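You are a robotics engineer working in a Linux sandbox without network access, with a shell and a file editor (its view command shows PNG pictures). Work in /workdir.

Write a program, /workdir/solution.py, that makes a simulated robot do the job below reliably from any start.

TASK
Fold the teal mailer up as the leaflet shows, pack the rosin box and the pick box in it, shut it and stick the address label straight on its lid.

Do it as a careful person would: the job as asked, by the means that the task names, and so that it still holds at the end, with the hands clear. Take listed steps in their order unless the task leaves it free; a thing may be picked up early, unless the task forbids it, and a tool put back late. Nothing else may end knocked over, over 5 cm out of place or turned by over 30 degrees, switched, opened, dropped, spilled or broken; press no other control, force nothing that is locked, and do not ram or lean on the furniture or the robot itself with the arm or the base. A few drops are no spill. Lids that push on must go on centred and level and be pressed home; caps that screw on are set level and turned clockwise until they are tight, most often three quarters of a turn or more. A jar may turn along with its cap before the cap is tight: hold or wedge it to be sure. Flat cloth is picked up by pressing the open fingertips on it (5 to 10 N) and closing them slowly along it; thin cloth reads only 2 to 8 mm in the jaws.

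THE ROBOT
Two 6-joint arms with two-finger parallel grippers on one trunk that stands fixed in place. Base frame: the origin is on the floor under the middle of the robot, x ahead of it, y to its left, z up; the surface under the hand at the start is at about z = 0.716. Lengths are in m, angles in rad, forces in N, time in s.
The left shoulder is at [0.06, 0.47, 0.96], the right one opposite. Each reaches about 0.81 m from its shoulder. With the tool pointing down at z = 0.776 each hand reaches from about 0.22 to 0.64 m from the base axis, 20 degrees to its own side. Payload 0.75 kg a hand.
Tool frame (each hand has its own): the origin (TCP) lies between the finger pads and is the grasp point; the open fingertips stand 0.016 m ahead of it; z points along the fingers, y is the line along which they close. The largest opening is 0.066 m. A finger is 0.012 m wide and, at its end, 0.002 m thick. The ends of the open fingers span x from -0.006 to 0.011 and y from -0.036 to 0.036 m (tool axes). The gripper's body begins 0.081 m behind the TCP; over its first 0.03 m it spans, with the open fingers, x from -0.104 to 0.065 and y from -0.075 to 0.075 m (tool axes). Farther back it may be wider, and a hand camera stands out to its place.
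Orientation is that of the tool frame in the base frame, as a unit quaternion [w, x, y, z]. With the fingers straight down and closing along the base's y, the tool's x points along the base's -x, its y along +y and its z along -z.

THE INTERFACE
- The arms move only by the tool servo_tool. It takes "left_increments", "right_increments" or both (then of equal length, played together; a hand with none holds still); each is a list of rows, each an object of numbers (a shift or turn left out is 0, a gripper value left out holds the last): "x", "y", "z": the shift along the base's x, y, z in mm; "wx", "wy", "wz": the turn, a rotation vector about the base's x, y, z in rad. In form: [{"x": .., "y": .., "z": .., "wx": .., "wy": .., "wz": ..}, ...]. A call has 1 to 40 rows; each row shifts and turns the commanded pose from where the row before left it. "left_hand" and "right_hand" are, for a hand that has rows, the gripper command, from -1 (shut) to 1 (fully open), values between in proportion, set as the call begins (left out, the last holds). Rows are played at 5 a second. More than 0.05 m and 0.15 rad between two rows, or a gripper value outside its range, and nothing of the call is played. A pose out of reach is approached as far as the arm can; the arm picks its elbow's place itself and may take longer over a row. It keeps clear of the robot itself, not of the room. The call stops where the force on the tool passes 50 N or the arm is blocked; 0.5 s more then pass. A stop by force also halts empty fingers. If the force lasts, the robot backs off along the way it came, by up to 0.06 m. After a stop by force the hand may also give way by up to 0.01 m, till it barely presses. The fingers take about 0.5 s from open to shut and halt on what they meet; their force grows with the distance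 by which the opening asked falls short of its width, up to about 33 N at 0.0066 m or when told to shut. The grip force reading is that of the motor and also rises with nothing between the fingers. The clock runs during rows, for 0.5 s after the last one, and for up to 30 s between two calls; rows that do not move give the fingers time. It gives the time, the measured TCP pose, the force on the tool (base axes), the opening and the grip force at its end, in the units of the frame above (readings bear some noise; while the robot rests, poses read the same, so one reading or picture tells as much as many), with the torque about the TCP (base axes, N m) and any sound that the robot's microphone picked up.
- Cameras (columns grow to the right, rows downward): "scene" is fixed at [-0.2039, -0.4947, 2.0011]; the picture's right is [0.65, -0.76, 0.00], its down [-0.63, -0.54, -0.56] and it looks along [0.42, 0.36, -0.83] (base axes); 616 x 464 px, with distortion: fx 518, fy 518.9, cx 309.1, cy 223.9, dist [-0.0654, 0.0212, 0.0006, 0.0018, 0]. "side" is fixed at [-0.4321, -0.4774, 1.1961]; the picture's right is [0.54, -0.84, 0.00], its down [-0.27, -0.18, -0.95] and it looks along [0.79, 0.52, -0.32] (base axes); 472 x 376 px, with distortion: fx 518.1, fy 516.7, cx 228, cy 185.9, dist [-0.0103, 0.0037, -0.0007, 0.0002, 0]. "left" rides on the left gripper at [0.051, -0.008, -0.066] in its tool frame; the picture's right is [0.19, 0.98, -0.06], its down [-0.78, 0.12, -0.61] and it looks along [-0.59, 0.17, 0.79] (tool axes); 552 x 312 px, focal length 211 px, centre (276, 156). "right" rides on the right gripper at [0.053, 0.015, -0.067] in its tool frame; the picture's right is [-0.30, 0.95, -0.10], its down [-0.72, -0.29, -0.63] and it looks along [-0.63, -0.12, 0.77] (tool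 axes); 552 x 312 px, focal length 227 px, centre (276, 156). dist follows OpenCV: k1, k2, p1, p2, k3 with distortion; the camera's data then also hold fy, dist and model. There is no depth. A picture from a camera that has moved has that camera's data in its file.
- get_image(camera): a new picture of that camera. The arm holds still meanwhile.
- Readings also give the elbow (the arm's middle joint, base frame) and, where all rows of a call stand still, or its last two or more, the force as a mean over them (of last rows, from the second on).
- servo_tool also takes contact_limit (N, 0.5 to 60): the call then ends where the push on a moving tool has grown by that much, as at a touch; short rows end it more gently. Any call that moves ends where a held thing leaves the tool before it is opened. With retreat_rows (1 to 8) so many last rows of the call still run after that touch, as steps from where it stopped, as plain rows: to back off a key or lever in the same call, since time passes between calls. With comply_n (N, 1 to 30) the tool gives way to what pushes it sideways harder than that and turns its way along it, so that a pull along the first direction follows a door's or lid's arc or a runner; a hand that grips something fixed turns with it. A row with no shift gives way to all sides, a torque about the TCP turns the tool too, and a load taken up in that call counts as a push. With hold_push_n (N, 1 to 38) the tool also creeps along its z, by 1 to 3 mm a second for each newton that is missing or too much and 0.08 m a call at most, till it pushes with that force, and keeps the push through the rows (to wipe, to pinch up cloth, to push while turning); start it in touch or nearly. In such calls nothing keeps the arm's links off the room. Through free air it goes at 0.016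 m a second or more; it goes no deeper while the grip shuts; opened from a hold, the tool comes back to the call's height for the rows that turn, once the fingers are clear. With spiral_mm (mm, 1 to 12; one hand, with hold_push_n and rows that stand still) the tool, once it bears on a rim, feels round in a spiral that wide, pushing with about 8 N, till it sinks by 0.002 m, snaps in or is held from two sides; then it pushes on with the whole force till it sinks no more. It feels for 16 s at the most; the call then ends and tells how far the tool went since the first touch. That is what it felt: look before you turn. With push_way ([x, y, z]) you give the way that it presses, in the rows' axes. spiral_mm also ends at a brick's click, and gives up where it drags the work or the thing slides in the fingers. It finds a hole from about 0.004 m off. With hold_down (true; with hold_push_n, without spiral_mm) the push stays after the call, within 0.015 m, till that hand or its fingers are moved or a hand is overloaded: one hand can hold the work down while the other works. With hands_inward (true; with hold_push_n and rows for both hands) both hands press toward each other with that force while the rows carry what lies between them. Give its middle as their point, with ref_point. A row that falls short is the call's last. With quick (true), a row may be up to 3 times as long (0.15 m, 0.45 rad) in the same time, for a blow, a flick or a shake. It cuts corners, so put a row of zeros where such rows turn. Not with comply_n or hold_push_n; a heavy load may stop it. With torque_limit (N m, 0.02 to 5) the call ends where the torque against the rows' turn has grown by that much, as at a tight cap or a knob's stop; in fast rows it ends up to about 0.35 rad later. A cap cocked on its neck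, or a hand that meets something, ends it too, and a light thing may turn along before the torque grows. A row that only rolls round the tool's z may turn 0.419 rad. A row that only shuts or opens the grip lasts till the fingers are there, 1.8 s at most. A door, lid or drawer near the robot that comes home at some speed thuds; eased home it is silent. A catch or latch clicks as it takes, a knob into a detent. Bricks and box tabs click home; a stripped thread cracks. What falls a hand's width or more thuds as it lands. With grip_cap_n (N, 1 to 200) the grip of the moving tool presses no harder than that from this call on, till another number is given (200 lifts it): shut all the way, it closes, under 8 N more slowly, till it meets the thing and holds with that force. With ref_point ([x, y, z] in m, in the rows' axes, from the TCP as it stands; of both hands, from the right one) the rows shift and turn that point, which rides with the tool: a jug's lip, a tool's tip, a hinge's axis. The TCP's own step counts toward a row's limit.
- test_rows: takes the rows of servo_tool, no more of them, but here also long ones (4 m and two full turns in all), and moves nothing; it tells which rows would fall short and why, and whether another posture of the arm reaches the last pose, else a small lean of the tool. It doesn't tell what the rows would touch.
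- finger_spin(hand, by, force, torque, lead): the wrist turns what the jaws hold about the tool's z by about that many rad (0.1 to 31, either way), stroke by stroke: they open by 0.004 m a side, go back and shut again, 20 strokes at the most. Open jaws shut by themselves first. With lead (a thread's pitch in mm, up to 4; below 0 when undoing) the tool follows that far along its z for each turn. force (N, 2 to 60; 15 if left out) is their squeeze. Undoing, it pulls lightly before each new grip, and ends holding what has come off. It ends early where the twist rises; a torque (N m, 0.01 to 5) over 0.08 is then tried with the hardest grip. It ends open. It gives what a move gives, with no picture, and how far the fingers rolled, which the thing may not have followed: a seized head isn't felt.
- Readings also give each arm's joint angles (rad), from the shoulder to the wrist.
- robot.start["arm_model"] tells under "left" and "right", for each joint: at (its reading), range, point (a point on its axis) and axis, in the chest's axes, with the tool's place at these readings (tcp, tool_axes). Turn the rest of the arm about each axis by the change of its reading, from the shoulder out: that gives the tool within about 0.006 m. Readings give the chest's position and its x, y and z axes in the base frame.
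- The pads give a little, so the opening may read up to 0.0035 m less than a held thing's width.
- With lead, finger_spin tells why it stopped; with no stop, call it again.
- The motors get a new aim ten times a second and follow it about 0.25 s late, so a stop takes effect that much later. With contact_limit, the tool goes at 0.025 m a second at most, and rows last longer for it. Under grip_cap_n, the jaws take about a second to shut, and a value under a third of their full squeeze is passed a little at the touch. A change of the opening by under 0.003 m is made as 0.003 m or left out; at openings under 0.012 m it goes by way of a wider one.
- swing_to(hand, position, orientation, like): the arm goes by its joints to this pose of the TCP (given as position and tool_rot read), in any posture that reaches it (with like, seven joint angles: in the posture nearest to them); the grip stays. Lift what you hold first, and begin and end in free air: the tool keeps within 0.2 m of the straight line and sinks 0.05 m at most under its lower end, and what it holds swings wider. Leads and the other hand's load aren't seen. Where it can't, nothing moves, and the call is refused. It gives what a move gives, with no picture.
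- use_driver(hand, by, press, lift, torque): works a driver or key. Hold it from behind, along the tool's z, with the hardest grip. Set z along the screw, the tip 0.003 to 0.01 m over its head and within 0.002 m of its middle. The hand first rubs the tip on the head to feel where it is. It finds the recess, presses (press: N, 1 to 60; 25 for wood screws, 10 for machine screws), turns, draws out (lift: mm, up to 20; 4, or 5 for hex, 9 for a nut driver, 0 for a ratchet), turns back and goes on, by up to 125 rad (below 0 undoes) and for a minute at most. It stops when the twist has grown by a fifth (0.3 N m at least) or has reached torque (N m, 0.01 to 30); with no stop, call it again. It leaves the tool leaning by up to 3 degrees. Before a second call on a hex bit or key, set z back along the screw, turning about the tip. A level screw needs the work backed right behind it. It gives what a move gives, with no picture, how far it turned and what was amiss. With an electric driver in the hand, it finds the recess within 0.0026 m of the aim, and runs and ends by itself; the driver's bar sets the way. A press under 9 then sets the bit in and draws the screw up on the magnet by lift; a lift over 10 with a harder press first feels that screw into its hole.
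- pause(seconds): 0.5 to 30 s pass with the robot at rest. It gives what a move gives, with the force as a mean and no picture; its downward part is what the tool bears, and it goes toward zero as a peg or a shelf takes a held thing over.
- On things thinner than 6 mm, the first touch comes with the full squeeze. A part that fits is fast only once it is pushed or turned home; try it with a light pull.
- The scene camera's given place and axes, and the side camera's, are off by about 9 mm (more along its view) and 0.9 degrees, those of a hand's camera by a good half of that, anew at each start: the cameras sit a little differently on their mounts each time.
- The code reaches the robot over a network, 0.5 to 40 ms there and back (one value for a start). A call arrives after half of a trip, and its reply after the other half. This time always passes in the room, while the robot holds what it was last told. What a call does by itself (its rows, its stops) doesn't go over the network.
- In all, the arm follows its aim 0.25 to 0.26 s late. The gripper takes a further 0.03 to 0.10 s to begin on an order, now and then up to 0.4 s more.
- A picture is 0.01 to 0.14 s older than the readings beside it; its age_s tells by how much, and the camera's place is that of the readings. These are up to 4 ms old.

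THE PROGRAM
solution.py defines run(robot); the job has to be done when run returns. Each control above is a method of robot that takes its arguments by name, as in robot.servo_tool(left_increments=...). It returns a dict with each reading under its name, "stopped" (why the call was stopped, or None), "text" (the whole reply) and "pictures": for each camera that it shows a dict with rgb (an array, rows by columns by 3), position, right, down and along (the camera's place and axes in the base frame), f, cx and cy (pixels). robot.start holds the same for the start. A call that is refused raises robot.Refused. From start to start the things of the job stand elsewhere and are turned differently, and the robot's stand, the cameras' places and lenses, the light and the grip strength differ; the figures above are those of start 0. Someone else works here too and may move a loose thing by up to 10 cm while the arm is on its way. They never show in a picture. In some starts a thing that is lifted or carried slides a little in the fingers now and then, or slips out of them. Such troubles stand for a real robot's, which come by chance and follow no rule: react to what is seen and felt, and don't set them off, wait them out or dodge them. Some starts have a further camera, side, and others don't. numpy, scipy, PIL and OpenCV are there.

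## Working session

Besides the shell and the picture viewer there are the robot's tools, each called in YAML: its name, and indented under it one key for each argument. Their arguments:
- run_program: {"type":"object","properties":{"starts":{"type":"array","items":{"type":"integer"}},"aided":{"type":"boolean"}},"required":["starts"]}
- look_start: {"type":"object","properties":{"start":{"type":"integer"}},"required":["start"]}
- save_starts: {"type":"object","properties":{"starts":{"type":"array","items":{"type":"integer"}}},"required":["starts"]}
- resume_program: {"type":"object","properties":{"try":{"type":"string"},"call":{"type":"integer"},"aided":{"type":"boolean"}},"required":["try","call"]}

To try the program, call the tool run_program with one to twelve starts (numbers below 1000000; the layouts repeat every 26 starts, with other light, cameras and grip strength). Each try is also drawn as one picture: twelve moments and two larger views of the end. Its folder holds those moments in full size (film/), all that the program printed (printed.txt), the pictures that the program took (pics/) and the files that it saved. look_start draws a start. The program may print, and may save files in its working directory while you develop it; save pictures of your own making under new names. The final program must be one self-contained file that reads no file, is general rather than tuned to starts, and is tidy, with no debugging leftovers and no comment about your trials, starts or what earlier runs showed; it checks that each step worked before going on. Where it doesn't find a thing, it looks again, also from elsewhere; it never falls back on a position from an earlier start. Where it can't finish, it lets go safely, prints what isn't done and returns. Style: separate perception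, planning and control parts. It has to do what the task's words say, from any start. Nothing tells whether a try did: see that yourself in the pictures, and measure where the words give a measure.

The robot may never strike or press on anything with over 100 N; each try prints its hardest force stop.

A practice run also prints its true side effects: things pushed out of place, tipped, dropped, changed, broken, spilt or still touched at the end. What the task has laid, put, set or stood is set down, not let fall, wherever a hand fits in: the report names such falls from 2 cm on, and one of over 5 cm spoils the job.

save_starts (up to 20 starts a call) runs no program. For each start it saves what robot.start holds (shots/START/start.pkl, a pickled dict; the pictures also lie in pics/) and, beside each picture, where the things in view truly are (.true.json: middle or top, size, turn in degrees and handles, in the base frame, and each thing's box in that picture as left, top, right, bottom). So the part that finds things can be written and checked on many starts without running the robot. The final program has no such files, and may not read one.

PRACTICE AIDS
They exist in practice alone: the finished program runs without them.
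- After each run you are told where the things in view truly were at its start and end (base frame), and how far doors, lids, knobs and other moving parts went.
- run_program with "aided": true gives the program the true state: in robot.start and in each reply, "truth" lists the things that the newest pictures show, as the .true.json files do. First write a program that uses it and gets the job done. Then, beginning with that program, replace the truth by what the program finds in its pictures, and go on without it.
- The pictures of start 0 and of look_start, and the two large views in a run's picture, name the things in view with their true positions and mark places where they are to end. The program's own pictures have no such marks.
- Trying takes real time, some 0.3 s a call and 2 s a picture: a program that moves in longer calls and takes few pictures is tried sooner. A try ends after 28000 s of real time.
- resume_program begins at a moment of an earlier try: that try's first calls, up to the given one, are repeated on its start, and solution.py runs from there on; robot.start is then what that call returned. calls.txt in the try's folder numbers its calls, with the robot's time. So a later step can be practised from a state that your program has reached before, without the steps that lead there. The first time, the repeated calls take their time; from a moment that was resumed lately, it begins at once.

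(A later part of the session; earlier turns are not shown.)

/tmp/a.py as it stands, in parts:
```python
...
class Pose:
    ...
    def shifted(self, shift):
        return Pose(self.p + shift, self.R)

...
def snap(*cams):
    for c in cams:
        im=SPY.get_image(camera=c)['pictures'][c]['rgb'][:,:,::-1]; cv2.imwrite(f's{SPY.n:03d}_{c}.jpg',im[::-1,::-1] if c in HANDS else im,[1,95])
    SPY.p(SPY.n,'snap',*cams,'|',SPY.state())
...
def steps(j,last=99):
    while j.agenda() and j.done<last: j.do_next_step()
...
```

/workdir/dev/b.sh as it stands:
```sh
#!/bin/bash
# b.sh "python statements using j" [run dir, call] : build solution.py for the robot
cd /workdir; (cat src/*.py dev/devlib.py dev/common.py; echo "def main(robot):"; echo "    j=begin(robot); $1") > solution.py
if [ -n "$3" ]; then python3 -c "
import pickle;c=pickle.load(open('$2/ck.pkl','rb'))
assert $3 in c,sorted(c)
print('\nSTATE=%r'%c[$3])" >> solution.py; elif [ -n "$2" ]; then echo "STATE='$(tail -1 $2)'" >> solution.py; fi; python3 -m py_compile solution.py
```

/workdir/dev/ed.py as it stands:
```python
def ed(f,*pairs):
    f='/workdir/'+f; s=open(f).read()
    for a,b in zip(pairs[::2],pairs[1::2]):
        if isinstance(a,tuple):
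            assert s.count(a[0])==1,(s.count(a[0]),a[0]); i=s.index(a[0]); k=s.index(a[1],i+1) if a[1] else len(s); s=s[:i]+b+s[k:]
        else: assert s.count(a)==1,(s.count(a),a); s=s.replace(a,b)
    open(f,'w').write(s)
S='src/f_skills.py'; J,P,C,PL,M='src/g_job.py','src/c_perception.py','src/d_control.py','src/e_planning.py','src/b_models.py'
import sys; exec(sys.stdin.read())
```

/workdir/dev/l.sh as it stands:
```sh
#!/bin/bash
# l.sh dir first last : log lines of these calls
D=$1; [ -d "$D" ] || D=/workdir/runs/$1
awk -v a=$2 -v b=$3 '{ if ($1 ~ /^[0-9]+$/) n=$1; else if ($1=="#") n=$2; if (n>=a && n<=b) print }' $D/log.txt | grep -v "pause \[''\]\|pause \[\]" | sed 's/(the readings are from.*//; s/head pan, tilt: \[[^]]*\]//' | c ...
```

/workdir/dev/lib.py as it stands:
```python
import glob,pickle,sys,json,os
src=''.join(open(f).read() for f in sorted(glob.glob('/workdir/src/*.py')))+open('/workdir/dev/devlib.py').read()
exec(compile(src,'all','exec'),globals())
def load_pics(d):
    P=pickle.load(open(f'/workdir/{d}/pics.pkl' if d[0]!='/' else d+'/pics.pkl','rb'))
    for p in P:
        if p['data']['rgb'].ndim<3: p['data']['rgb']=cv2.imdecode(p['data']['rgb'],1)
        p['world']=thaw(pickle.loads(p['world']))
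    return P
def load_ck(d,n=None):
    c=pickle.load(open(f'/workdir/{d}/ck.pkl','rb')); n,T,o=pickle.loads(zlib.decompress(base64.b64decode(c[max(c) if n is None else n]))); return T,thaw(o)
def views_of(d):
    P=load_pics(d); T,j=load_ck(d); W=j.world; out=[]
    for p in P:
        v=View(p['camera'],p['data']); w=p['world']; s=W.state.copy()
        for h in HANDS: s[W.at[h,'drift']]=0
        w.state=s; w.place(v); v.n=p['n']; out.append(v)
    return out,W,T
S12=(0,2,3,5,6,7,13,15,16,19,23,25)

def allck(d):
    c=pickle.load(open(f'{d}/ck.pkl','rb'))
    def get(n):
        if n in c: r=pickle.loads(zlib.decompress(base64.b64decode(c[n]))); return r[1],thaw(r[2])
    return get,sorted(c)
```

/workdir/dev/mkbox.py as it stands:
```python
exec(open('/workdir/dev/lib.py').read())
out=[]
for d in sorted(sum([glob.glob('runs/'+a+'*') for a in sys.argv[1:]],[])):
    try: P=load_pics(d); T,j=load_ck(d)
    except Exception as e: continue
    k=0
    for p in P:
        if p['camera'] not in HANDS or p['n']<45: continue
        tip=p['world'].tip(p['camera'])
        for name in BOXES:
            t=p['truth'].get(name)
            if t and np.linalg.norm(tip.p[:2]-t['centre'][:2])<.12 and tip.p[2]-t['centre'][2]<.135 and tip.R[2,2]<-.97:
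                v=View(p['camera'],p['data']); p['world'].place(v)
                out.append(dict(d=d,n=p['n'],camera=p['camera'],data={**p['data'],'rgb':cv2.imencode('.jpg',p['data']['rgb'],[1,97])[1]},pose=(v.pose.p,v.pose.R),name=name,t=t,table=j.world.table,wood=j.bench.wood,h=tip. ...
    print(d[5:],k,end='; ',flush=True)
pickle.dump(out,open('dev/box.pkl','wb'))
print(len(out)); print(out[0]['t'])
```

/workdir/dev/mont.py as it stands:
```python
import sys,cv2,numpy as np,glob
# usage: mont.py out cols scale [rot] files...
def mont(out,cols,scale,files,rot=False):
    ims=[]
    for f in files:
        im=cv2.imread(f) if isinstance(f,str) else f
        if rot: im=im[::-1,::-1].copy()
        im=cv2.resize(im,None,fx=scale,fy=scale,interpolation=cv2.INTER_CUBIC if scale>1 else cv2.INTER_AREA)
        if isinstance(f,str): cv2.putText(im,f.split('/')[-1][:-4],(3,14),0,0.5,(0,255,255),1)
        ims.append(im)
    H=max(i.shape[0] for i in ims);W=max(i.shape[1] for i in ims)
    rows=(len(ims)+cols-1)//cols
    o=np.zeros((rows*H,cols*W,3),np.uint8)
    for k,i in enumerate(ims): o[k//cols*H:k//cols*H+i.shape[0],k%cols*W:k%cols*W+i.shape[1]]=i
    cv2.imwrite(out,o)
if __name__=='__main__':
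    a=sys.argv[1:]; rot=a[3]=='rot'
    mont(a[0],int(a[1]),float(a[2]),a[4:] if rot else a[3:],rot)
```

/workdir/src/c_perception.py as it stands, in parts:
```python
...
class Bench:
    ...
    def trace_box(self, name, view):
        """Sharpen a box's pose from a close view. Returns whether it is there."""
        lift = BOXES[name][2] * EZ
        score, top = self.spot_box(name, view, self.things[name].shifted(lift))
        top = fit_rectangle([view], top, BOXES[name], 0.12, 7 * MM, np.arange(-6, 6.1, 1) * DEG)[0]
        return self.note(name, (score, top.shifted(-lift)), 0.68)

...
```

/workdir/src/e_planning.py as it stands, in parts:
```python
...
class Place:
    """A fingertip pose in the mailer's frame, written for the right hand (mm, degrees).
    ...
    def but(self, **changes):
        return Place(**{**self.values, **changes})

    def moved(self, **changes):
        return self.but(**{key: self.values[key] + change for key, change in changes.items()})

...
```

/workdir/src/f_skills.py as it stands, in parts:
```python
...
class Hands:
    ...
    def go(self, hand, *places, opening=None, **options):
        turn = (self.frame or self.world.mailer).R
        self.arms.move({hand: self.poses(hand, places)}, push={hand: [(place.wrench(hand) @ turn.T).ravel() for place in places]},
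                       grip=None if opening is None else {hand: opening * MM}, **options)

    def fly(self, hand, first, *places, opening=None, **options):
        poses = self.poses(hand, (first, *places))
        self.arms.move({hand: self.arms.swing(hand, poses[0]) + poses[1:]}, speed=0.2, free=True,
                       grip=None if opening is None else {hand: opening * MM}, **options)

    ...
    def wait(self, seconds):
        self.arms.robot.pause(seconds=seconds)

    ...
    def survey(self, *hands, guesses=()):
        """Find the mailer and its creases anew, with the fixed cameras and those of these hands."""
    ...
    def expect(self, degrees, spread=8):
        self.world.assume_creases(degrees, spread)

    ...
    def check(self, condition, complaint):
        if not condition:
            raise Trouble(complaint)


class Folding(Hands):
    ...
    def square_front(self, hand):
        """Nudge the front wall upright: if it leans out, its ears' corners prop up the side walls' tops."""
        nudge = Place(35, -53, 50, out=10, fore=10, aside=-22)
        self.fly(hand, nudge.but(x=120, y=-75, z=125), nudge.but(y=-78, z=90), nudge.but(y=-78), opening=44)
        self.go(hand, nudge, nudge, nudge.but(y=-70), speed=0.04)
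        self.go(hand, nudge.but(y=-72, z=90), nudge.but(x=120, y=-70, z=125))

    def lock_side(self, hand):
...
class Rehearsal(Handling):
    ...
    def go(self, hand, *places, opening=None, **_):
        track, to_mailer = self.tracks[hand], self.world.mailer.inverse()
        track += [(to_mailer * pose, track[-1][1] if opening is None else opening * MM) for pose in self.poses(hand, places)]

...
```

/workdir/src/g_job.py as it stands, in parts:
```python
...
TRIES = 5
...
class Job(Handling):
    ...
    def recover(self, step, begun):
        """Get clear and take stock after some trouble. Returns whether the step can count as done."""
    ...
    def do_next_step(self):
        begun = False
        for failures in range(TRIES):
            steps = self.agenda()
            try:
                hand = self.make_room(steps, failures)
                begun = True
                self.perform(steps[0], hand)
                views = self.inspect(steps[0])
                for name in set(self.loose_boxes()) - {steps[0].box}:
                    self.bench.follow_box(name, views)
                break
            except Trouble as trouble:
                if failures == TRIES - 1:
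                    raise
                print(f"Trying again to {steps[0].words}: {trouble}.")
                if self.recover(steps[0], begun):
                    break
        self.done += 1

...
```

```bash
cd /workdir && python3 dev/ed.py <<'E'
ed(P,'top.shifted(-lift)), 0.68)','top.shifted(-lift)), 0.65)')
ed(J,'''                if failures == TRIES - 1:
                    raise
                print(f"Trying again to {steps[0].words}: {trouble}.")
                if self.recover(steps[0], begun):
                    break
''','''                print(f"A try to {steps[0].words} went wrong: {trouble}.")
                if self.recover(steps[0], begun):
                    break
                self.check(failures + 1 < TRIES, f"no try to {steps[0].words} has worked")
''')
E
CUT=200 dev/l.sh 105_start81 280 345
```

```text
280 R 143,-43,110 w48.6 | RFE=92
281 R 225,-72,150 w66.1 | front=85 back=84
282 L -150,-2,105 |
283 L -225,-71,151 w66.1 |
  see 1067/1337 1070/1339 1048/1331 1036/1362 err -2,-1/-0.1
  plan L385,0/-90 R L L L R L L R R L L
# 287 drag 385,0/-90
288 L -146,-18,11 w0.0 |
289 R 148,-21,10 e3,-3,-2 w0.0 |
290 L -153,-31,3 e-4,-3,1 R 141,-32,2 e-1,-6,0 | M383,2,724/-91
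291 L -212,-18,130 R 210,-19,131 | M384,1,724/-91
292 L -226,-71,150 w66.1 |
293 R 226,-72,150 w65.8 |
  see 1031/1294 1042/1316 err -1,0/0.6
# 297 fold_side left
# 297 pinch left out
298 L -193,0,32 |
  see 620/775 617/769 err -1,0/0.6
302 L -192,-1,7 |
303 L -193,-2,3 e-1,-2,1 F4,4,16 | M384,2,724/-91
304 L -193,-2,2 e-2,-2,3 | M384,2,724/-90
305 L -194,-3,1 e-2,-3,1 F5,6,18 w65.1 |
306 L -194,-4,1 e-2,-4,1 F2,2,26 w61.2 | M385,4,724/-90
307 L -185,1,14 F-8,-7,29 w60.2 | LI=25 M389,-2,724/-90
308 L -185,1,14 F-9,-8,29 |
309 L -186,0,74 w66.1 | LI=7 M391,-4,724/-90
310 L -194,-8,51 |
311 R 145,-2,14 e-1,-2,-1 w59.8 |
312 R 146,-1,5 F-2,-1,21 | M392,-4,724/-90
313 R 145,0,5 F-2,-3,31 | M393,-4,724/-90
314 R 146,0,5 F-1,-6,31 |
  see 518/673 515/668 err -2,0/-0.2
318 L -195,-8,6 |
319 L -50,-8,105 e2,1,-1 |
320 L -206,-20,137 | LI=43
321 L -201,16,62 w14.3 | LO=1
322 L -65,12,60 e-3,-3,-14 w13.6 | back=87 LBE=97 M394,-4,724/-91
323 L -64,13,57 e-2,-2,-11 F-4,-11,25 w12.9 | back=93 LBE=98 M398,-5,724/-92
325 L -212,-15,145 w14.3 | back=90 M399,-5,724/-92
# 325 square_front left
326 L -37,-57,52 e-2,0,-2 w44.4 | LBE=93
327 L -35,-48,53 |
328 L -120,-47,128 |
# 328 lock_side left
329 L -159,-5,65 w50.4 |
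330 L -73,-2,41 |
331 L -86,-1,24 w42.3 |
332 L -93,-2,25 w33.3 |
333 L -95,-3,26 w26.2 | LFE=93
334 L -92,-1,34 e3,2,8 w7.3 | front=86 LFE=84 RO=3 M399,-6,728/-92/tilt3
335 L -95,-1,28 e0,2,2 w9.1 | LFE=82 RO=1 M399,-6,725/-92/tilt1
336 L -102,3,19 e-7,5,-7 w9.8 | LFE=73 M399,-6,724/-92
337 L -102,2,18 e-8,5,-8 F-2,2,16 |
338 L -102,2,18 e-8,5,-8 |
339 L -101,3,18 e-6,5,-8 | LFE=75
340 L -100,3,17 e-5,5,-9 | front=93 LFE=76
341 L -94,2,34 e1,4,4 w7.3 | front=91 LFE=80 RO=5 M399,-6,732/-92/tilt5
342 L -89,-2,30 e0,1,-2 w40.3 | front=89 M399,-6,724/-92
343 L -132,-22,118 e-2,-2,-2 | LI=42
TROUBLE 343 the tabs did not click into their slots < lock_side fold_side
# 343 recover
344 L -131,-31,202 w62.3 |
345 L -302,-92,259 w66.1 |
```

```bash
cd /workdir && for d in runs/10[135]_*; do echo -n "${d:5} "; grep -A1 -E "^[0-9]+ [LR] -?(4[6-9]|5[0-6]),-?[0-9]+,10[0-9] " $d/log.txt | grep -v "^--" | sed 's/.*| *//' | tr '\n' ';' | cut -c1-200; echo; done; CUT=200 dev/l.sh 105_start81 372 470 | grep -v "|$" | head -90
```

```text
101_start101 ;;LT=17 LI=56;back=83 LO=24 LT=5 LI=26;RT=15 RI=57;RT=2 RI=27;

101_start32 M291,-133,719/-84;;

101_start54 M353,-62,730/-86 head pan, tilt: [-0.271, 0.864];head pan, tilt: [-0.271, 0.864];LT=16 LI=58 head pan, tilt: [-0.271, 0.864];LO=24 LT=4 LI=28 head pan, tilt: [-0.271, 0.864];RT=15 RI=58 head pan, tilt

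101_start55 ;;LT=25 LI=50;LT=9 LI=22;RT=15 RI=57;RT=2 RI=27;A395,-85,854/-97/t31;A399,-4,825/-98/t32;

101_start56 LT=16 LI=54 M390,-1,723/-90;LT=3 LI=24 M390,-1,722/-90;RT=16 RI=56 M392,1,722/-90;RT=3 RI=26;;A406,-20,819/-85/t33;

101_start57 LT=16 LI=61;LT=3 LI=29;RT=19 RI=53;RT=6 RI=24;A400,-104,842/-94/t32;A398,-23,814/-93/t32;;  see le 122/200 err -1,3/9.6;;  see le 109/161 err -1,2/9.7;

101_start61 M385,0,731/-91;;LT=16 LI=58 M400,-6,731/-90;LT=3 LI=27;LT=94 RT=16 RI=61 M386,1,731/-90;RT=3 RI=29;A411,-95,858/-89/t32;A411,-16,828/-89/t33;;  see le 122/182 err 1,7/6.6;

101_start66 LT=18 LI=55 M393,-6,718/-92;LT=5 LI=26;RT=15 RI=57;RT=2 RI=27;;A397,-14,820/-94/t32;;  see le 98/173 err 1,1/0.5;

101_start72 M369,4,715/-96;;LT=16 LI=57;LT=4 LI=26;RT=15 RI=57;RT=3 RI=28;;A364,3,815/-95/t31;;  see le 97/190 err -2,-1/5.9;;  see le 108/185 err -2,-2/5.8;

101_start97 back=41 M383,78,723/-93;;LT=18 LI=55;LT=6 LI=26;RT=17 RI=57;RT=4 RI=26;

103_start123 LT=15 LI=58;LT=3 LI=27;RT=17 RI=58;RT=4 RI=27;

103_start127 ;;LT=15 LI=58;back=82 LT=3 LI=27;RT=16 RI=58;RT=3 RI=28;

103_start58 M358,-79,719/-81;;LT=15 LI=58;LT=1 LI=28;RT=18 RI=54;RT=5 RI=25;A382,-115,846/-76/t32;A367,-36,816/-76/t33;

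103_start59 LT=16 LI=56;back=81 LT=3 LI=26;RT=15 RI=57;RT=2 RI=26;;  see le 125/194 err 0,0/-0.3;

103_start63 LT=16 LI=56;LT=3 LI=26;RT=14 RI=59;RI=27;;A393,-16,823/-86/t33;;  see le 155/199 err -3,-1/-0.2;

103_start64 M382,69,716/-95;;LT=15 LI=55;LT=3 LI=26;RT=16 RI=58;RT=3 RI=28;;A425,13,814/-82/t32;;  see le 74/160 err -1,-3/-0.2;

103_start65 M348,36,727/-100;;LT=15 LI=56;LT=3 LI=26 M336,15,727/-90;RT=33 RI=40;RT=13 RI=17;;  see le 103/196 err 5,2/1.4;;  see le 99/191 err 5,2/1.5;

103_start68 ;;LT=15 LI=56;LT=3 LI=26;RT=14 RI=56 M366,43,719/-90;RI=26;;A366,-2,813/-85/t33;;  see le 96/175 err -3,5/-0.0 front+9;

103_start77 M353,-2,716/-72;;LT=16 LI=60;LT=4 LI=28;RT=14 RI=57;RI=27;;A365,-21,814/-85/t33;;  see le 108/225 err 0,3/0.9 front+10;

103_start88 M342,40,724/-107;;LT=16 LI=58;back=84 LT=4 LI=27;RT=17 RI=57;RT=4 RI=27;A395,-92,855/-85/t31;A382,-13,825/-85/t32;;  see le 85/208 err -6,-6/9.6 front+11;

105_start114 LT=15 LI=59;LT=3 LI=28;RT=15 RI=61;RT=2 RI=29;

105_start153 M389,38,727/-100;;LT=15 LI=59;back=84 LO=25 LT=3 LI=28;RT=16 RI=56;RT=3 RI=26;

105_start78 M392,15,718/-94;;LT=16 LI=58;LT=3 LI=27;RT=14 RI=59;RI=28;

105_start79 LO=67 LT=22 LI=40;back=84 LT=8 LI=17;LT=94 RT=20 RI=52;RT=6 RI=24;

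105_start80 LT=16 LI=54 M389,25,730/-90;LO=26 LT=4 LI=25;LI=86 RT=15 RI=58;RT=2 RI=27;

105_start81 ;LI=43;M394,-1,724/-92;LI=48;LFE=71;LT=1;;LI=48;M408,-26,724/-87;LT=1 LI=48;

105_start86 ;  see le 139/150 err -3,-2/-0.6;;;LT=15 LI=56;back=82 LT=3 LI=26;RT=14 RI=58 M396,12,721/-88;RI=27;

105_start93 M351,25,721/-83;;LT=15 LI=58 M385,40,721/-91;LT=3 LI=27;RT=16 RI=58;RT=3 RI=28;

105_start95 LT=15 LI=58;LO=24 LT=3 LI=27;RT=38 RI=33 M388,37,730/-90;RI=14;

105_start96 LT=16 LI=57 M404,24,713/-91;LT=4 LI=27 M405,24,713/-91;RT=14 RI=59;RI=28;

# 373 drag 385,0/-90
374 L -81,-22,10 e-1,-2,-2 w0.0 | front=88 LFE=71 M394,5,724/-93
375 R 148,-19,10 e3,-1,-2 w0.0 | LFE=73 M394,6,724/-93
376 L -88,-39,3 e-2,-4,2 R 138,-32,1 e-1,-5,0 | front=84 back=88 LFE=65 M378,15,724/-93
377 L -210,-20,131 R 210,-19,131 | LFE=75
  see 774/1113 881/1158 err -2,0/0.6 LFE+20
# 383 fold_side left
# 383 pinch left out
  see 558/723 469/636 err -2,0/0.6 LFE+20
389 L -192,-1,2 F5,5,19 | M378,15,724/-92
390 L -194,-3,2 e-2,-3,3 w65.5 | M377,17,724/-92
391 L -195,-4,1 e-3,-4,1 F2,4,22 | M376,17,724/-92
392 L -193,-5,1 e-1,-5,1 F2,3,24 w58.4 | M377,20,724/-92
393 L -186,-1,13 F-8,-8,27 w55.6 | LFE=76 LI=45 M380,16,724/-92
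395 L -185,0,74 w65.8 | LI=43 M382,11,724/-92
# 395 pinch left out
  see 538/712 541/719 err -2,-1/0.3 LFE+20
400 L -192,1,7 | back=87
402 L -194,-2,2 e-2,-2,3 w65.5 | M380,14,724/-92
404 L -194,-5,1 e-3,-5,1 F1,2,24 w57.4 | M380,17,724/-91
405 L -187,0,13 e-2,0,0 F-9,-7,27 w56.0 | LI=45 M383,11,724/-92
407 L -186,-1,73 w65.8 | LI=43 M384,7,724/-92
# 407 pinch left out
  see 522/702 531/710 err -1,-1/0.7 LFE+20
413 L -192,0,2 F4,7,20 | M384,7,724/-91
414 L -194,-3,2 e-2,-3,3 w65.5 | M381,10,724/-91
416 L -194,-5,1 e-2,-5,1 F1,2,25 w58.4 | M382,13,724/-91
417 L -187,-1,13 e-2,-1,0 F-8,-5,26 w56.0 | LI=47 M384,9,724/-91
419 L -185,1,75 w65.8 | LI=43 M386,4,724/-91
# 419 pinch left out
  see 509/684 522/696 err -2,-1/-0.3 LFE+20
425 L -192,-1,2 F4,4,16 | M386,5,724/-91
426 L -193,-2,2 e-2,-2,3 w65.5 | M384,6,724/-91
428 L -194,-5,1 e-2,-5,1 F1,3,22 w58.4 | M385,10,724/-91
429 L -185,-1,13 F-8,-5,27 w55.6 | LI=48 M388,5,724/-91
431 L -185,0,73 w65.8 | LI=43 M390,-1,724/-91
434 R 146,0,5 F2,-1,22 | M392,-1,724/-91
435 R 147,0,5 F-6,-2,25 | M393,-1,724/-92
436 R 147,0,5 F-1,-1,35 | RT=1
  see 414/619 422/630 err -1,-1/0.2 LFE+20 LI-36
  WRONG LI 7 is 43
441 L -52,-10,107 | M394,-1,724/-92
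442 L -206,-20,138 | LI=48
443 L -200,16,63 w13.6 | LO=1
444 L -65,12,61 e-3,-3,-13 w12.9 | back=89 LBE=95 M395,-1,724/-92
445 L -63,14,58 e-1,-1,-10 F-6,-12,31 w12.3 | back=93 M398,-2,724/-93
447 L -212,-14,145 w13.6 | back=90 LBE=96?
# 447 square_front left
448 L -36,-59,54 e-1,-3,0 w43.7 | LBE=93
449 L -36,-47,56 e-1,1,2 | front=87
# 450 lock_side left
452 L -74,3,44 e-1,5,4 | front=92 LFE=73
453 L -88,1,27 e-1,3,1 w41.6 | LFE=56
454 L -90,-1,28 e2,1,3 w32.5 | front=88 LFE=58
455 L -94,-1,28 e0,2,2 w25.5 | LFE=56
456 L -95,-1,28 e0,2,2 w0.0 | LFE=69
457 L -94,-1,27 | front=87 LFE=68
458 L -107,-4,10 e-12,-2,-16 | front=83 LFE=42
459 L -105,-4,9 e-10,-1,-17 | front=82 LFE=45
460 L -104,-5,8 e-9,-3,-18 | front=80
462 L -103,-8,5 e-8,-5,-21 | front=79 LFE=44
463 L -95,-3,32 e0,0,2 | LFE=70
464 L -90,-2,34 e-1,1,2 w39.9 | LFE=57
465 L -131,-19,120 | LFE=70
TROUBLE 465 the tabs did not click into their slots < lock_side fold_side
# 465 recover
466 L -132,-28,205 w61.9 | front=78
468 R 194,-7,71 w65.8 | back=89 M397,-3,724/-93
  see 985/1287 1107/1189 950/1206 err -2,-1/0.1 LFE+25 LT+30 LI-34
  WRONG LFE 96 is 70 LT 31 is 0 LI 14 is 48
```

```bash
cd /workdir && cat dev/x.sh dev/xlib.py; grep -n "class Place" -A42 src/e_planning.py | head -70; grep -n "outer\|top\|inner" src/b_models.py | head
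```

```text
#!/bin/bash
# x.sh run call : experiment X(j) of /tmp/x.py from a checkpoint
cd /workdir; dev/b.sh "X(j)" runs/$1 $2; cat /tmp/x.py >> solution.py
import numpy as np, json, pickle
from scipy.spatial.transform import Rotation as Rot
def q2R(q): return Rot.from_quat([q[1],q[2],q[3],q[0]]).as_matrix()
DOWN=np.diag([-1.,1,-1])
def Rz(a): return Rot.from_euler('z',a,degrees=True).as_matrix()
def Ry(a): return Rot.from_euler('y',a,degrees=True).as_matrix()
def Rx(a): return Rot.from_euler('x',a,degrees=True).as_matrix()
def rv(R): return Rot.from_matrix(R).as_rotvec()
class X:
    def __init__(s,robot):
        s.robot=robot; s.r=robot.start; s.log=[]; s.T={}; s.f=open('log.txt','w'); s.n=0
        s.cmd={h:(np.array(s.r[h+'_position']),q2R(s.r[h+'_tool_rot'])) for h in('left','right')}
        s.truth(s.r); s.log.append(dict(kind='start',r={k:v for k,v in s.r.items() if k!='pictures'}))
    def p(s,*a): print(*a,file=s.f,flush=True)
    def truth(s,r):
        t=r.get('truth',[]); t=t.get('things',[]) if isinstance(t,dict) else t
        for x in t: s.T[x['name']]=x
        return t
    def rows(s,h,pts,v=0.03,wv=0.12):
        out=[]
        for p,R in pts:
            p0,R0=s.cmd[h]; d=np.array(p)-p0; w=rv(R@R0.T)
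            n=int(max(np.linalg.norm(d)/v,np.linalg.norm(w)/wv))+1
            out+=[dict(zip(['x','y','z','wx','wy','wz'],map(float,list(d*1000/n)+list(w/n))))]*n
            s.cmd[h]=(np.array(p,float),R)
        return out
    def path(s,h,pts,v=0.03,wv=0.12,**kw):
        rows=s.rows(h,pts,v,wv)
        for i in range(0,len(rows),40):
            r=s.robot.servo_tool(**{h+'_increments':rows[i:i+40]},**kw); s.r=r; s.n+=1
            if r['stopped']: break
        p,R=s.cmd[h]
        s.p(s.n,h,(p*1000).round(1),'err',((r[h+'_position']-p)*1000).round(1),np.degrees(rv(q2R(r[h+'_tool_rot'])@R.T)).round(1),r['stopped'] or '','F',r[h+'_contact_force'],'w',r[h+'_width'],r['t'],[l for l in r['text'].split('\n') if not l.startswith(('left_','right_','t:','chest')) and 'allow' not in l] or '')
        s.log.append(dict(kind='move',h=h,cmd=dict(s.cmd),r=r)); s.truth(r)
        return r
    def go(s,h,p,R,**kw): return s.path(h,[(p,R)],**kw)
    def pic(s,c):
        r=s.robot.get_image(camera=c); t=s.truth(r); s.n+=1
        s.log.append(dict(kind='pic',cam=c,pic=r['pictures'][c],truth=t,r=s.r,n=s.n))
        s.p(s.n,'pic',c,{x['name'][12:]:x['now'] for x in t if abs(x.get('now',0))>0.5},[(x['centre'],x['yaw'],x['tilt']) for x in t if x['name']=='teal mailer'])
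        return r
    def save(s): pickle.dump(s.log,open('log.pkl','wb'))
def run(robot):
    x=X(robot)
    try: main(x)
    finally: x.save()
9:class Place:
10-    """A fingertip pose in the mailer's frame, written for the right hand (mm, degrees).
11-
12-    The left hand takes the mirror image. Upright, the fingers close along y, with the camera
13-    outward; twist turns the camera toward the front; then the hand leans outward by out and
14-    toward the front by fore, and swings round toward the front by swing. The point lies aside of the fingers' middle along their closing
15-    line: +33 is the far finger's tip when fully open. There the hand presses down, inward and
16-    toward the front with so many newtons.
17-    """
18-
19-    def __init__(self, x, y, z, out=0.0, fore=0.0, twist=0.0, aside=0.0, swing=0.0, press=0.0, inward=0.0, forward=0.0):
20-        self.values = dict(x=x, y=y, z=z, out=out, fore=fore, twist=twist, aside=aside, swing=swing,
21-                           press=press, inward=inward, forward=forward)
22-
23-    def but(self, **changes):
24-        return Place(**{**self.values, **changes})
25-
26-    def moved(self, **changes):
27-        return self.but(**{key: self.values[key] + change for key, change in changes.items()})
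28-
29-    def pose(self, hand):
30-        x, y, z, out, fore, twist, aside, swing, *_ = self.values.values()
31-        turn = rotation(-EZ * swing * DEG) @ rotation(EX * fore * DEG) @ rotation(EY * out * DEG) @ rotation(-EZ * twist * DEG)
32-        mirror = np.array([SIDE[hand], 1, 1])
33-        camera, fingers = mirror * turn[:, 0], -mirror * turn[:, 2]
34-        return Pose(mirror * ([x, y, z] - aside * turn[:, 1]) * MM, np.c_[camera, cross(fingers, camera), fingers])
35-
36-    def wrench(self, hand):
37-        """Force, and torque about the middle of the fingertips."""
38-        force = -np.array([SIDE[hand] * self.values["inward"], self.values["forward"], self.values["press"]])
39-        return np.array([force, cross(self.but(aside=0).pose(hand).p - self.pose(hand).p, force)])
40-
41-
42-def polar(radius, degrees):
43-    return radius * np.array([np.cos(degrees * DEG), np.sin(degrees * DEG)])
44-
45-
46-class Sweep:
47-    """The room that hands and card take up during some work, in the frame of the thing worked on."""
48-
49-    def __init__(self, tracks, card=(), cell=12 * MM):
50-        """tracks: for each hand, its fingertip poses with the opening at each; card: further points."""
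51-        self.tools, points = {}, [np.reshape(card, (-1, 3))]
169:                ("outer", "floor", [(93.2, -55.3), (156.2, -55.3), (156.2, 55.3), (93.2, 55.3)]),
170:                ("top", side + " outer", [(156.2, -51.5), (163.2, -51.2), (163.2, 51.2), (156.2, 51.5)]),
171:                ("inner", side + " top", [(163.2, -51.2), (222, -48.3), (222, 48.3), (163.2, 51.2)]),
```

```bash
cd /workdir && cat > /tmp/x.py <<'E'
def X(j):
    hand='left'
    hook = Place(227, -8, 3, out=4, fore=4, twist=-90, aside=-33)
    curl = ((216, 3), (211, 22), (200, 45), (190,59),(180, 73), (165,82),(150, 92), (115, 104), (85, 104))
    for x,z in curl:
        j.go(hand, hook.but(x=x, z=z, fore=np.interp(x, (120, 200), (16, 4)))); snap('left','scene')
    j.go(hand, hook.but(x=140, z=125, fore=16), hook.but(x=240, y=-20, z=135)); snap('scene')
E
dev/x.sh 105_start81 318
```

```text
(no output)
```

resume_program:
  try: "105_start81"
  call: 318
  aided: true

```text
start 81: the program ran to its end; ended at 713 s after 29 calls; force stops 0; side effects: kit mailer right side is still touched; picture: runs/106_start81/film.png
truly, at the start (base frame, m): teal mailer middle [0.329, -0.173, 0.724], turned -88.0 degrees; rosin box middle [0.344, 0.181, 0.733], turned -124.0 degrees; teal mailer inside top [0.333, -0.173, 0.726], turned -88.0 degrees; pick box middle [0.439, 0.17, 0.732], turned 140.0 degrees; address label middle [0.272, -0.466, 0.798], turned -111.0 degrees; teal mailer right back ear middle [0.417, -0.284, 0.724], turned to 0.0 degrees (shut 90.0, open 0.0); teal mailer right outer wall middle [0.334, -0.298, 0.724], turned to -0.0 degrees (shut 90.0, open 0.0); teal mailer right wall top middle [0.335, -0.333, 0.724], turned to 0.0 degrees (shut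 90.0, open 0.0); teal mailer right inner wall middle [0.336, -0.367, 0.724], turned to 0.0 degrees (shut 90.0, open 0.0); teal mailer back wall middle [0.415, -0.17, 0.724], turned to -0.0 degrees (shut 90.0, open 0.0); teal mailer right front ear middle [0.249, -0.29, 0.724], turned to -0.0 degrees (shut 90.0, open 0.0); teal mailer right lid wing middle [0.502, -0.272, 0.724], turned to 0.0 degrees (shut 90.0, open 0.0); teal mailer left inner wall middle [0.322, 0.021, 0.724], turned to 0.0 degrees (shut 90.0, open 0.0); teal mailer left wall top middle [0.323, -0.014, 0.724], turned to 0.0 degrees (shut 90.0, open 0.0); label feeder middle [0.31, -0.48, 0.76], turned -111.0 degrees; teal mailer left outer wall middle [0.324, -0.049, 0.724], turned to -0.0 degrees (shut 90.0, open 0.0)
truly, at the end (base frame, m): teal mailer middle [0.394, -0.004, 0.724], turned -91.0 degrees; rosin box middle [0.334, 0.363, 0.733], turned -124.0 degrees; teal mailer inside top [0.398, -0.004, 0.726], turned -91.0 degrees; pick box middle [0.432, 0.363, 0.732], turned 140.0 degrees; address label middle [0.272, -0.466, 0.798], turned -111.0 degrees; teal mailer right wall top middle [0.393, -0.164, 0.724], turned to 0.7 degrees (shut 90.0, open 0.0); teal mailer right outer wall middle [0.393, -0.129, 0.724], turned to -0.1 degrees (shut 90.0, open 0.0); teal mailer right inner wall middle [0.392, -0.198, 0.724], turned to -0.1 degrees (shut 90.0, open 0.0); teal mailer right front ear middle [0.36, -0.093, 0.756], turned to 92.3 degrees (shut 90.0, open 0.0); teal mailer right back ear middle [0.427, -0.093, 0.756], turned to 94.0 degrees (shut 90.0, open 0.0); teal mailer right lid wing middle [0.458, -0.11, 0.839], turned to 0.7 degrees (shut 90.0, open 0.0); teal mailer left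 inner wall middle [0.396, 0.182, 0.745], turned to 42.8 degrees (shut 90.0, open 0.0); teal mailer left lid wing middle [0.46, 0.1, 0.839], turned to 0.8 degrees (shut 90.0, open 0.0); teal mailer front wall middle [0.337, -0.004, 0.755], turned to 84.9 degrees (shut 90.0, open 0.0); teal mailer left wall top middle [0.396, 0.155, 0.724], turned to -1.3 degrees (shut 90.0, open 0.0); teal mailer back wall middle [0.451, -0.005, 0.756], turned to 84.1 degrees (shut 90.0, open 0.0)
truly, parts that move: teal mailer right back ear turns from 90 (shut) to 0 (open) degrees: 0 at the start, -31.6 to 165.7 on the way, 94 at the end; teal mailer right outer wall turns from 90 (shut) to 0 (open) degrees: -0 at the start, -0.1 to 2.9 on the way, -0.1 at the end; teal mailer right wall top turns from 90 (shut) to 0 (open) degrees: 0 at the start, 0 to 1.3 on the way, 0.7 at the end; teal mailer right inner wall turns from 90 (shut) to 0 (open) degrees: 0 at the start, -0.1 to 0 on the way, -0.1 at the end; teal mailer back wall turns from 90 (shut) to 0 (open) degrees: -0 at the start, -0 to 149.5 on the way, 84.1 at the end; teal mailer right front ear turns from 90 (shut) to 0 (open) degrees: -0 at the start, -27.7 to 164.2 on the way, 92.3 at the end; teal mailer right lid wing turns from 90 (shut) to 0 (open) degrees: 0 at the start, -0.2 to 1.5 on the way, 0.7 at the end; teal mailer left inner wall turns from 90 (shut) to 0 (open) degrees: 0 at the start, -0.1 to 62.3 on the way, 42.8 at the end
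```

```bash
cd /workdir && d=$(ls -d runs/* | tail -1); grep -v snap $d/log.txt | cut -c1-150; grep snap $d/log.txt | grep -o "L[OTI]=[-0-9?]*\|^[0-9]*" | tr '\n' ' '; python3 dev/mont.py v/a.png 3 0.8 $d/s*_left.jpg
```

```text
319 L -188,-7,4 e-5,1,-1 w66.1 | front=85? back=84? LFE=95 LBE=93 LT=-1 LI=6 LW=1? RFE=92 RBE=94 RT=1 RW=1 M393,-4,724/-90 R334,363,733/-124 P432,363,
322 L -184,-7,22 e-6,1,-2 | LT=6 LI=16
325 L -171,-7,46 e-4,1,-1 | LO=2 LT=14 LI=30 M394,-4,724/-90
328 L -159,-7,60 e-2,1,-1 | LO=6 LI=40 M394,-4,724/-91
331 L -148,-7,74 e-1,1,-1 | LO=13 LI=42
334 L -135,-7,84 e-2,1,-1 | LO=15 LI=52 RO=1 M394,-4,726/-91/tilt1
337 L -121,-7,93 e-3,1,-1 | LI=62 RO=3 M394,-5,729/-91/tilt3
340 L -82,-8,105 | M394,-4,724/-91
343 L -52,-9,105 |
346 L -206,-19,136 | LT=-1 LI=43
321 LT=-1 LI=6 324 LT=6 LI=16 327 LO=2 LT=14 LI=30 330 LO=6 LT=14 LI=40 333 LO=13 LT=14 LI=42 336 LO=15 LT=14 LI=52 339 LO=15 LT=14 LI=62 342 LT=14? LI=62? 345 LT=14? LI=62? 347 LT=-1 LI=43 
```

View /workdir/v/a.png

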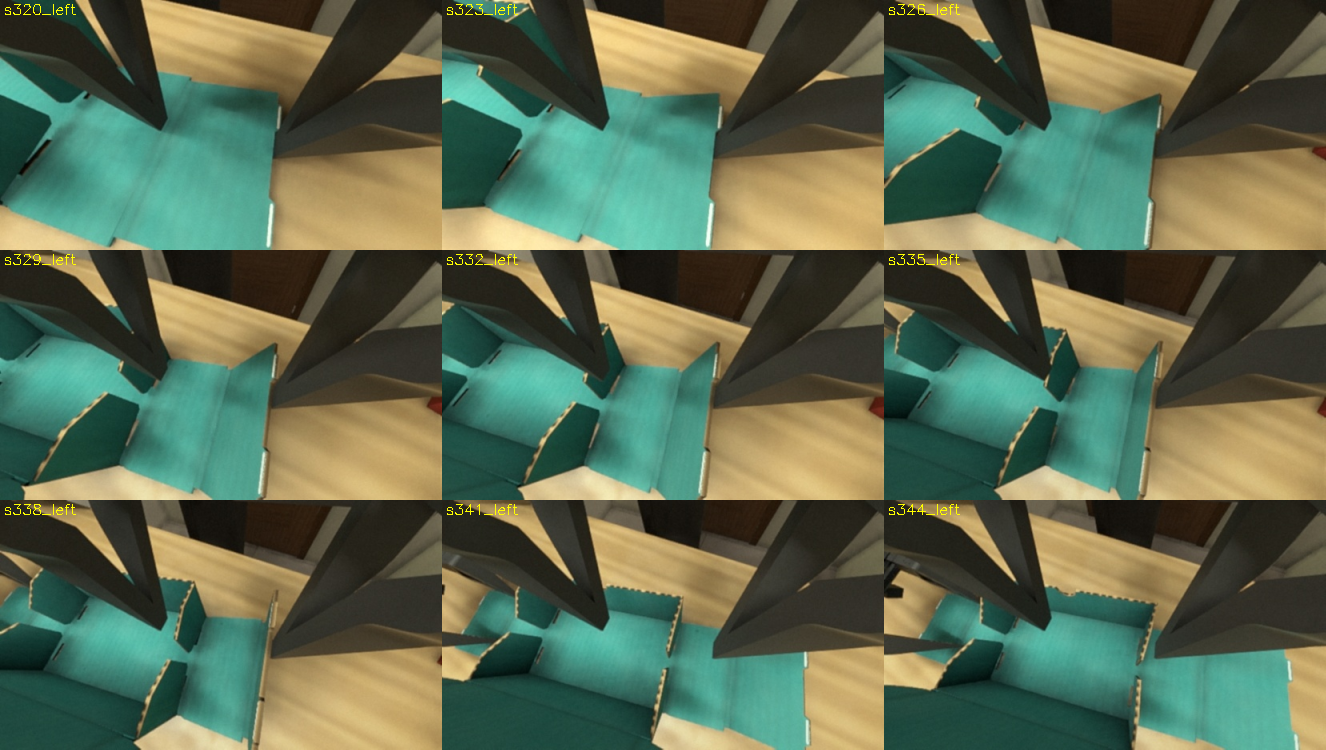

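```bash
cd /workdir && cat > /tmp/x.py <<'E'
def X(j):
    hand='left'; self=j
    hook = Place(227, -8, 3, out=4, fore=4, twist=-90, aside=-33)
    curl = ((216,3,4), (208,16,4), (195,32,8), (178,46,18), (160,56,26), (140,68,28), (118,80,28), (92,88,28))
    for x,z,o in curl:
        j.go(hand, hook.but(x=x, z=z, out=o, fore=np.interp(x, (120, 200), (16, 4)))); snap('left')
    j.go(hand, hook.but(x=150, z=115, out=20, fore=16), hook.but(x=240, y=-20, z=135)); snap('left')
    top = Place(62, 15, 74, out=72)
    self.fly(hand, top.but(x=215, z=130, out=25), top.but(x=200, z=62, out=30), opening=14)
    for p in (top.but(x=165, z=62, out=38), top.but(x=135, z=80, out=50), top.but(x=100, z=98, out=66), top.but(x=70, z=97), top.but(z=85, press=2), top.but(press=10), top.but(z=68, press=20)):
        self.go(hand,p, speed=0.08); snap('left')
    self.wait(8)
    self.go(hand, top, top.moved(z=20), top.moved(x=80, z=50), top.moved(x=150, y=-30, z=70)); snap('left')
E
dev/x.sh 105_start81 318
```

```text
(no output)
```

resume_program:
  try: "105_start81"
  call: 318
  aided: true

```text
start 81: the program ran to its end; ended at 737 s after 36 calls; force stops 0; side effects: kit mailer right side is still touched; picture: runs/107_start81/film.png
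truly, at the start (base frame, m): teal mailer middle [0.329, -0.173, 0.724], turned -88.0 degrees; rosin box middle [0.344, 0.181, 0.733], turned -124.0 degrees; teal mailer inside top [0.333, -0.173, 0.726], turned -88.0 degrees; pick box middle [0.439, 0.17, 0.732], turned 140.0 degrees; address label middle [0.272, -0.466, 0.798], turned -111.0 degrees; teal mailer right back ear middle [0.417, -0.284, 0.724], turned to 0.0 degrees (shut 90.0, open 0.0); teal mailer right outer wall middle [0.334, -0.298, 0.724], turned to -0.0 degrees (shut 90.0, open 0.0); teal mailer right wall top middle [0.335, -0.333, 0.724], turned to 0.0 degrees (shut 90.0, open 0.0); teal mailer right inner wall middle [0.336, -0.367, 0.724], turned to 0.0 degrees (shut 90.0, open 0.0); teal mailer back wall middle [0.415, -0.17, 0.724], turned to -0.0 degrees (shut 90.0, open 0.0); teal mailer right front ear middle [0.249, -0.29, 0.724], turned to -0.0 degrees (shut 90.0, open 0.0); teal mailer right lid wing middle [0.502, -0.272, 0.724], turned to 0.0 degrees (shut 90.0, open 0.0); teal mailer left inner wall middle [0.322, 0.021, 0.724], turned to 0.0 degrees (shut 90.0, open 0.0); teal mailer left wall top middle [0.323, -0.014, 0.724], turned to 0.0 degrees (shut 90.0, open 0.0); label feeder middle [0.31, -0.48, 0.76], turned -111.0 degrees; teal mailer left outer wall middle [0.324, -0.049, 0.724], turned to -0.0 degrees (shut 90.0, open 0.0)
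truly, at the end (base frame, m): teal mailer middle [0.398, -0.007, 0.724], turned -91.0 degrees; teal mailer inside top [0.402, -0.007, 0.726], turned -91.0 degrees; pick box middle [0.432, 0.363, 0.732], turned 140.0 degrees; address label middle [0.272, -0.466, 0.798], turned -111.0 degrees; teal mailer right wall top middle [0.395, -0.167, 0.724], turned to 0.8 degrees (shut 90.0, open 0.0); teal mailer right outer wall middle [0.396, -0.132, 0.724], turned to -0.1 degrees (shut 90.0, open 0.0); teal mailer right inner wall middle [0.394, -0.201, 0.724], turned to -0.1 degrees (shut 90.0, open 0.0); teal mailer right front ear middle [0.364, -0.096, 0.756], turned to 92.4 degrees (shut 90.0, open 0.0); teal mailer right back ear middle [0.429, -0.096, 0.756], turned to 94.1 degrees (shut 90.0, open 0.0); teal mailer right lid wing middle [0.458, -0.113, 0.839], turned to 0.7 degrees (shut 90.0, open 0.0); teal mailer left wall top middle [0.4, 0.128, 0.774], turned to 54.6 degrees (shut 90.0, open 0.0); teal mailer left inner wall middle [0.399, 0.104, 0.796], turned to 39.1 degrees (shut 90.0, open 0.0); teal mailer left lid wing middle [0.461, 0.097, 0.839], turned to 0.8 degrees (shut 90.0, open 0.0); teal mailer front wall middle [0.341, -0.006, 0.755], turned to 85.8 degrees (shut 90.0, open 0.0); teal mailer back wall middle [0.454, -0.008, 0.756], turned to 85.8 degrees (shut 90.0, open 0.0); teal mailer left outer wall middle [0.399, 0.108, 0.747], turned to 46.9 degrees (shut 90.0, open 0.0)
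truly, parts that move: teal mailer right back ear turns from 90 (shut) to 0 (open) degrees: 0 at the start, 0 to 94.1 on the way, 94.1 at the end; teal mailer right outer wall turns from 90 (shut) to 0 (open) degrees: -0 at the start, -0.1 to 1.1 on the way, -0.1 at the end; teal mailer right wall top turns from 90 (shut) to 0 (open) degrees: 0 at the start, 0 to 0.8 on the way, 0.8 at the end; teal mailer right inner wall turns from 90 (shut) to 0 (open) degrees: 0 at the start, -0.1 to 0 on the way, -0.1 at the end; teal mailer back wall turns from 90 (shut) to 0 (open) degrees: -0 at the start, -0 to 85.8 on the way, 85.8 at the end; teal mailer right front ear turns from 90 (shut) to 0 (open) degrees: -0 at the start, -0 to 92.5 on the way, 92.4 at the end; teal mailer right lid wing turns from 90 (shut) to 0 (open) degrees: 0 at the start, 0 to 0.7 on the way, 0.7 at the end; teal mailer left inner wall turns from 90 (shut) to 0 (open) degrees: 0 at the start, 0 to 83.4 on the way, 39.1 at the end
```

```bash
cd /workdir && cat > dev/side.sh <<'E'
#!/bin/bash
cd /workdir; d=$(ls -d runs/* | tail -1); awk '{ if ($2=="snap") { o="   "; for(i=3;i<=NF;i++) if ($i ~ /^[LR][OTI]=|^M[0-9]|^L[FB]E/) o=o" "$i; print p o; p="" } else { if (p!="") print p; p=$0; if ($0 !~ /heard/) sub(/\|.*/,"",p) } } END {print p}' $d/log.txt | cut -c1-150
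E
chmod +x dev/side.sh; dev/side.sh
```

```text
319 L -188,-7,4 e-5,1,-1 w66.1     LFE=95 LBE=93 LT=-1 LI=6 RT=1 M393,-4,724/-90
321 L -186,-6,15 e-11,2,-3     LFE=95 LBE=93 LT=2 LI=13 RT=1 M394,-4,724/-90
323 L -174,-2,38 e-12,6,1     LFE=95 LBE=93 LT=8 LI=28 RT=1 M397,-7,724/-91
325 L -147,-7,56 e-1,3,0     LFE=95 LBE=93 LO=8 LT=12 LI=42 RT=1 M397,-7,724/-91
   tight left j5 0.39 slack -0.01
   tight left j5 0.39 slack -0.01
327 L -132,-7,69 e-2,3,-1     LFE=95 LBE=93 LO=13 LT=14 LI=55 RT=1 M397,-7,724/-91
   tight left j5 0.34 slack -0.01
   tight left j5 0.34 slack -0.01
329 L -113,-9,83 e-2,3,0     LFE=95 LBE=93 LO=24 LT=14 LI=68 RT=1 M397,-7,724/-91
   tight left j5 0.3 slack 0.02
   tight left j5 0.3 slack 0.02
331 L -90,-11,95     LFE=95 LBE=93 LO=42 LT=12 LI=71 RT=1 M397,-7,724/-91
333 L -63,-11,102     LFE=95 LBE=93 LO=61 LT=11 LI=69 RT=1 M397,-7,724/-91
335 L -207,-19,137     LFE=95? LBE=93? LO=26? LT=1 LI=36 RT=1 M397,-7,724/-91
337 L -199,14,60 e1,-1,-2 w14.3 
338 L -164,14,62     LFE=95 LBE=93 LO=31 LT=2 LI=38 RT=1 M397,-7,724/-91
340 L -136,13,76 e-1,-2,-4     LFE=95 LBE=93 LO=49 LT=2 LI=40 RO=1 RT=1 M397,-7,725/-91/tilt1
342 L -101,15,98     LFE=95 LBE=93 LO=64 LT=6 LI=51 RO=1 RT=1 M397,-7,726/-91/tilt1
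344 L -70,15,96     LFE=95 LBE=93 LO=85 LT=5 LI=49 RT=1 M397,-7,724/-91
346 L -62,17,85 e0,2,0     LFE=95 LBE=93 LO=91 LT=10 LI=64 RT=1 M397,-7,724/-91
348 L -62,18,75 e0,3,1 F-4,-7,21     LFE=96 LBE=95 LO=91 LT=17 LI=83 RT=1 M397,-7,724/-91
350 L -61,19,67 e1,4,-1 F0,-6,30 w14.7     LFE=89 LBE=89 LO=86 LT=92 LI=17 RT=1 M397,-7,724/-91
352 pause []
353 L -211,-13,144 e1,2,0     LFE=89? LBE=89? LO=47 LT=55 LI=39 RT=1 M398,-7,724/-91
```

```bash
cd /workdir && python3 dev/ed.py <<'E'
ed(S,'''        curl = ((216, 3), (211, 22), (200, 45), (180, 73), (150, 92), (115, 104), (85, 104))
        self.go(hand, *[hook.but(x=x, z=z, fore=np.interp(x, (120, 200), (16, 4))) for x, z in curl])
''','''        curl = ((216, 3, 4), (211, 22, 4), (200, 41, 4), (180, 53, 9), (160, 60, 12), (140, 70, 12), (118, 81, 12), (88, 90, 10))
        self.go(hand, *[hook.but(x=x, z=z, out=out, fore=np.interp(x, (120, 200), (16, 4))) for x, z, out in curl])
''')
E
cat > /tmp/x.py <<'E'
def X(j):
    hand='left'; self=j
    hook = Place(227, -8, 3, out=4, fore=4, twist=-90, aside=-33)
    curl = ((216, 3, 4), (211, 22, 4), (200, 41, 4), (180, 53, 9), (160, 60, 12), (140, 70, 12), (118, 81, 12), (88, 90, 10))
    self.go(hand, *[hook.but(x=x, z=z, out=out, fore=np.interp(x, (120, 200), (16, 4))) for x, z, out in curl]); snap('left')
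    j.go(hand, hook.but(x=140, z=125, fore=16), hook.but(x=240, y=-20, z=135)); snap('left')
    top = Place(62, 15, 74, out=72)
    self.fly(hand, top.but(x=215, z=130, out=25), top.but(x=200, z=62, out=30), opening=14)
    self.go(hand,top.but(x=165, z=62, out=38), top.but(x=135, z=80, out=50), top.but(x=100, z=98, out=66), top.but(x=70, z=97), top.but(z=85, press=2), top.but(press=10), speed=0.08); snap('left')
    self.go(hand, top.but(z=68, press=20))
    self.wait(8)
    self.go(hand, top, top.moved(z=20), top.moved(x=80, z=50), top.moved(x=150, y=-30, z=70)); snap('left')
    self.expect({hand + " outer": 50, hand + " top": 53, hand + " inner": 36})
    self.survey(hand, guesses=[{hand + " outer": 0, hand + " top": 0, hand + " inner": 30}])
    self.square_front(hand); self.lock_side(hand); snap('left')
E
dev/x.sh 105_start81 318
```

```text
(no output)
```

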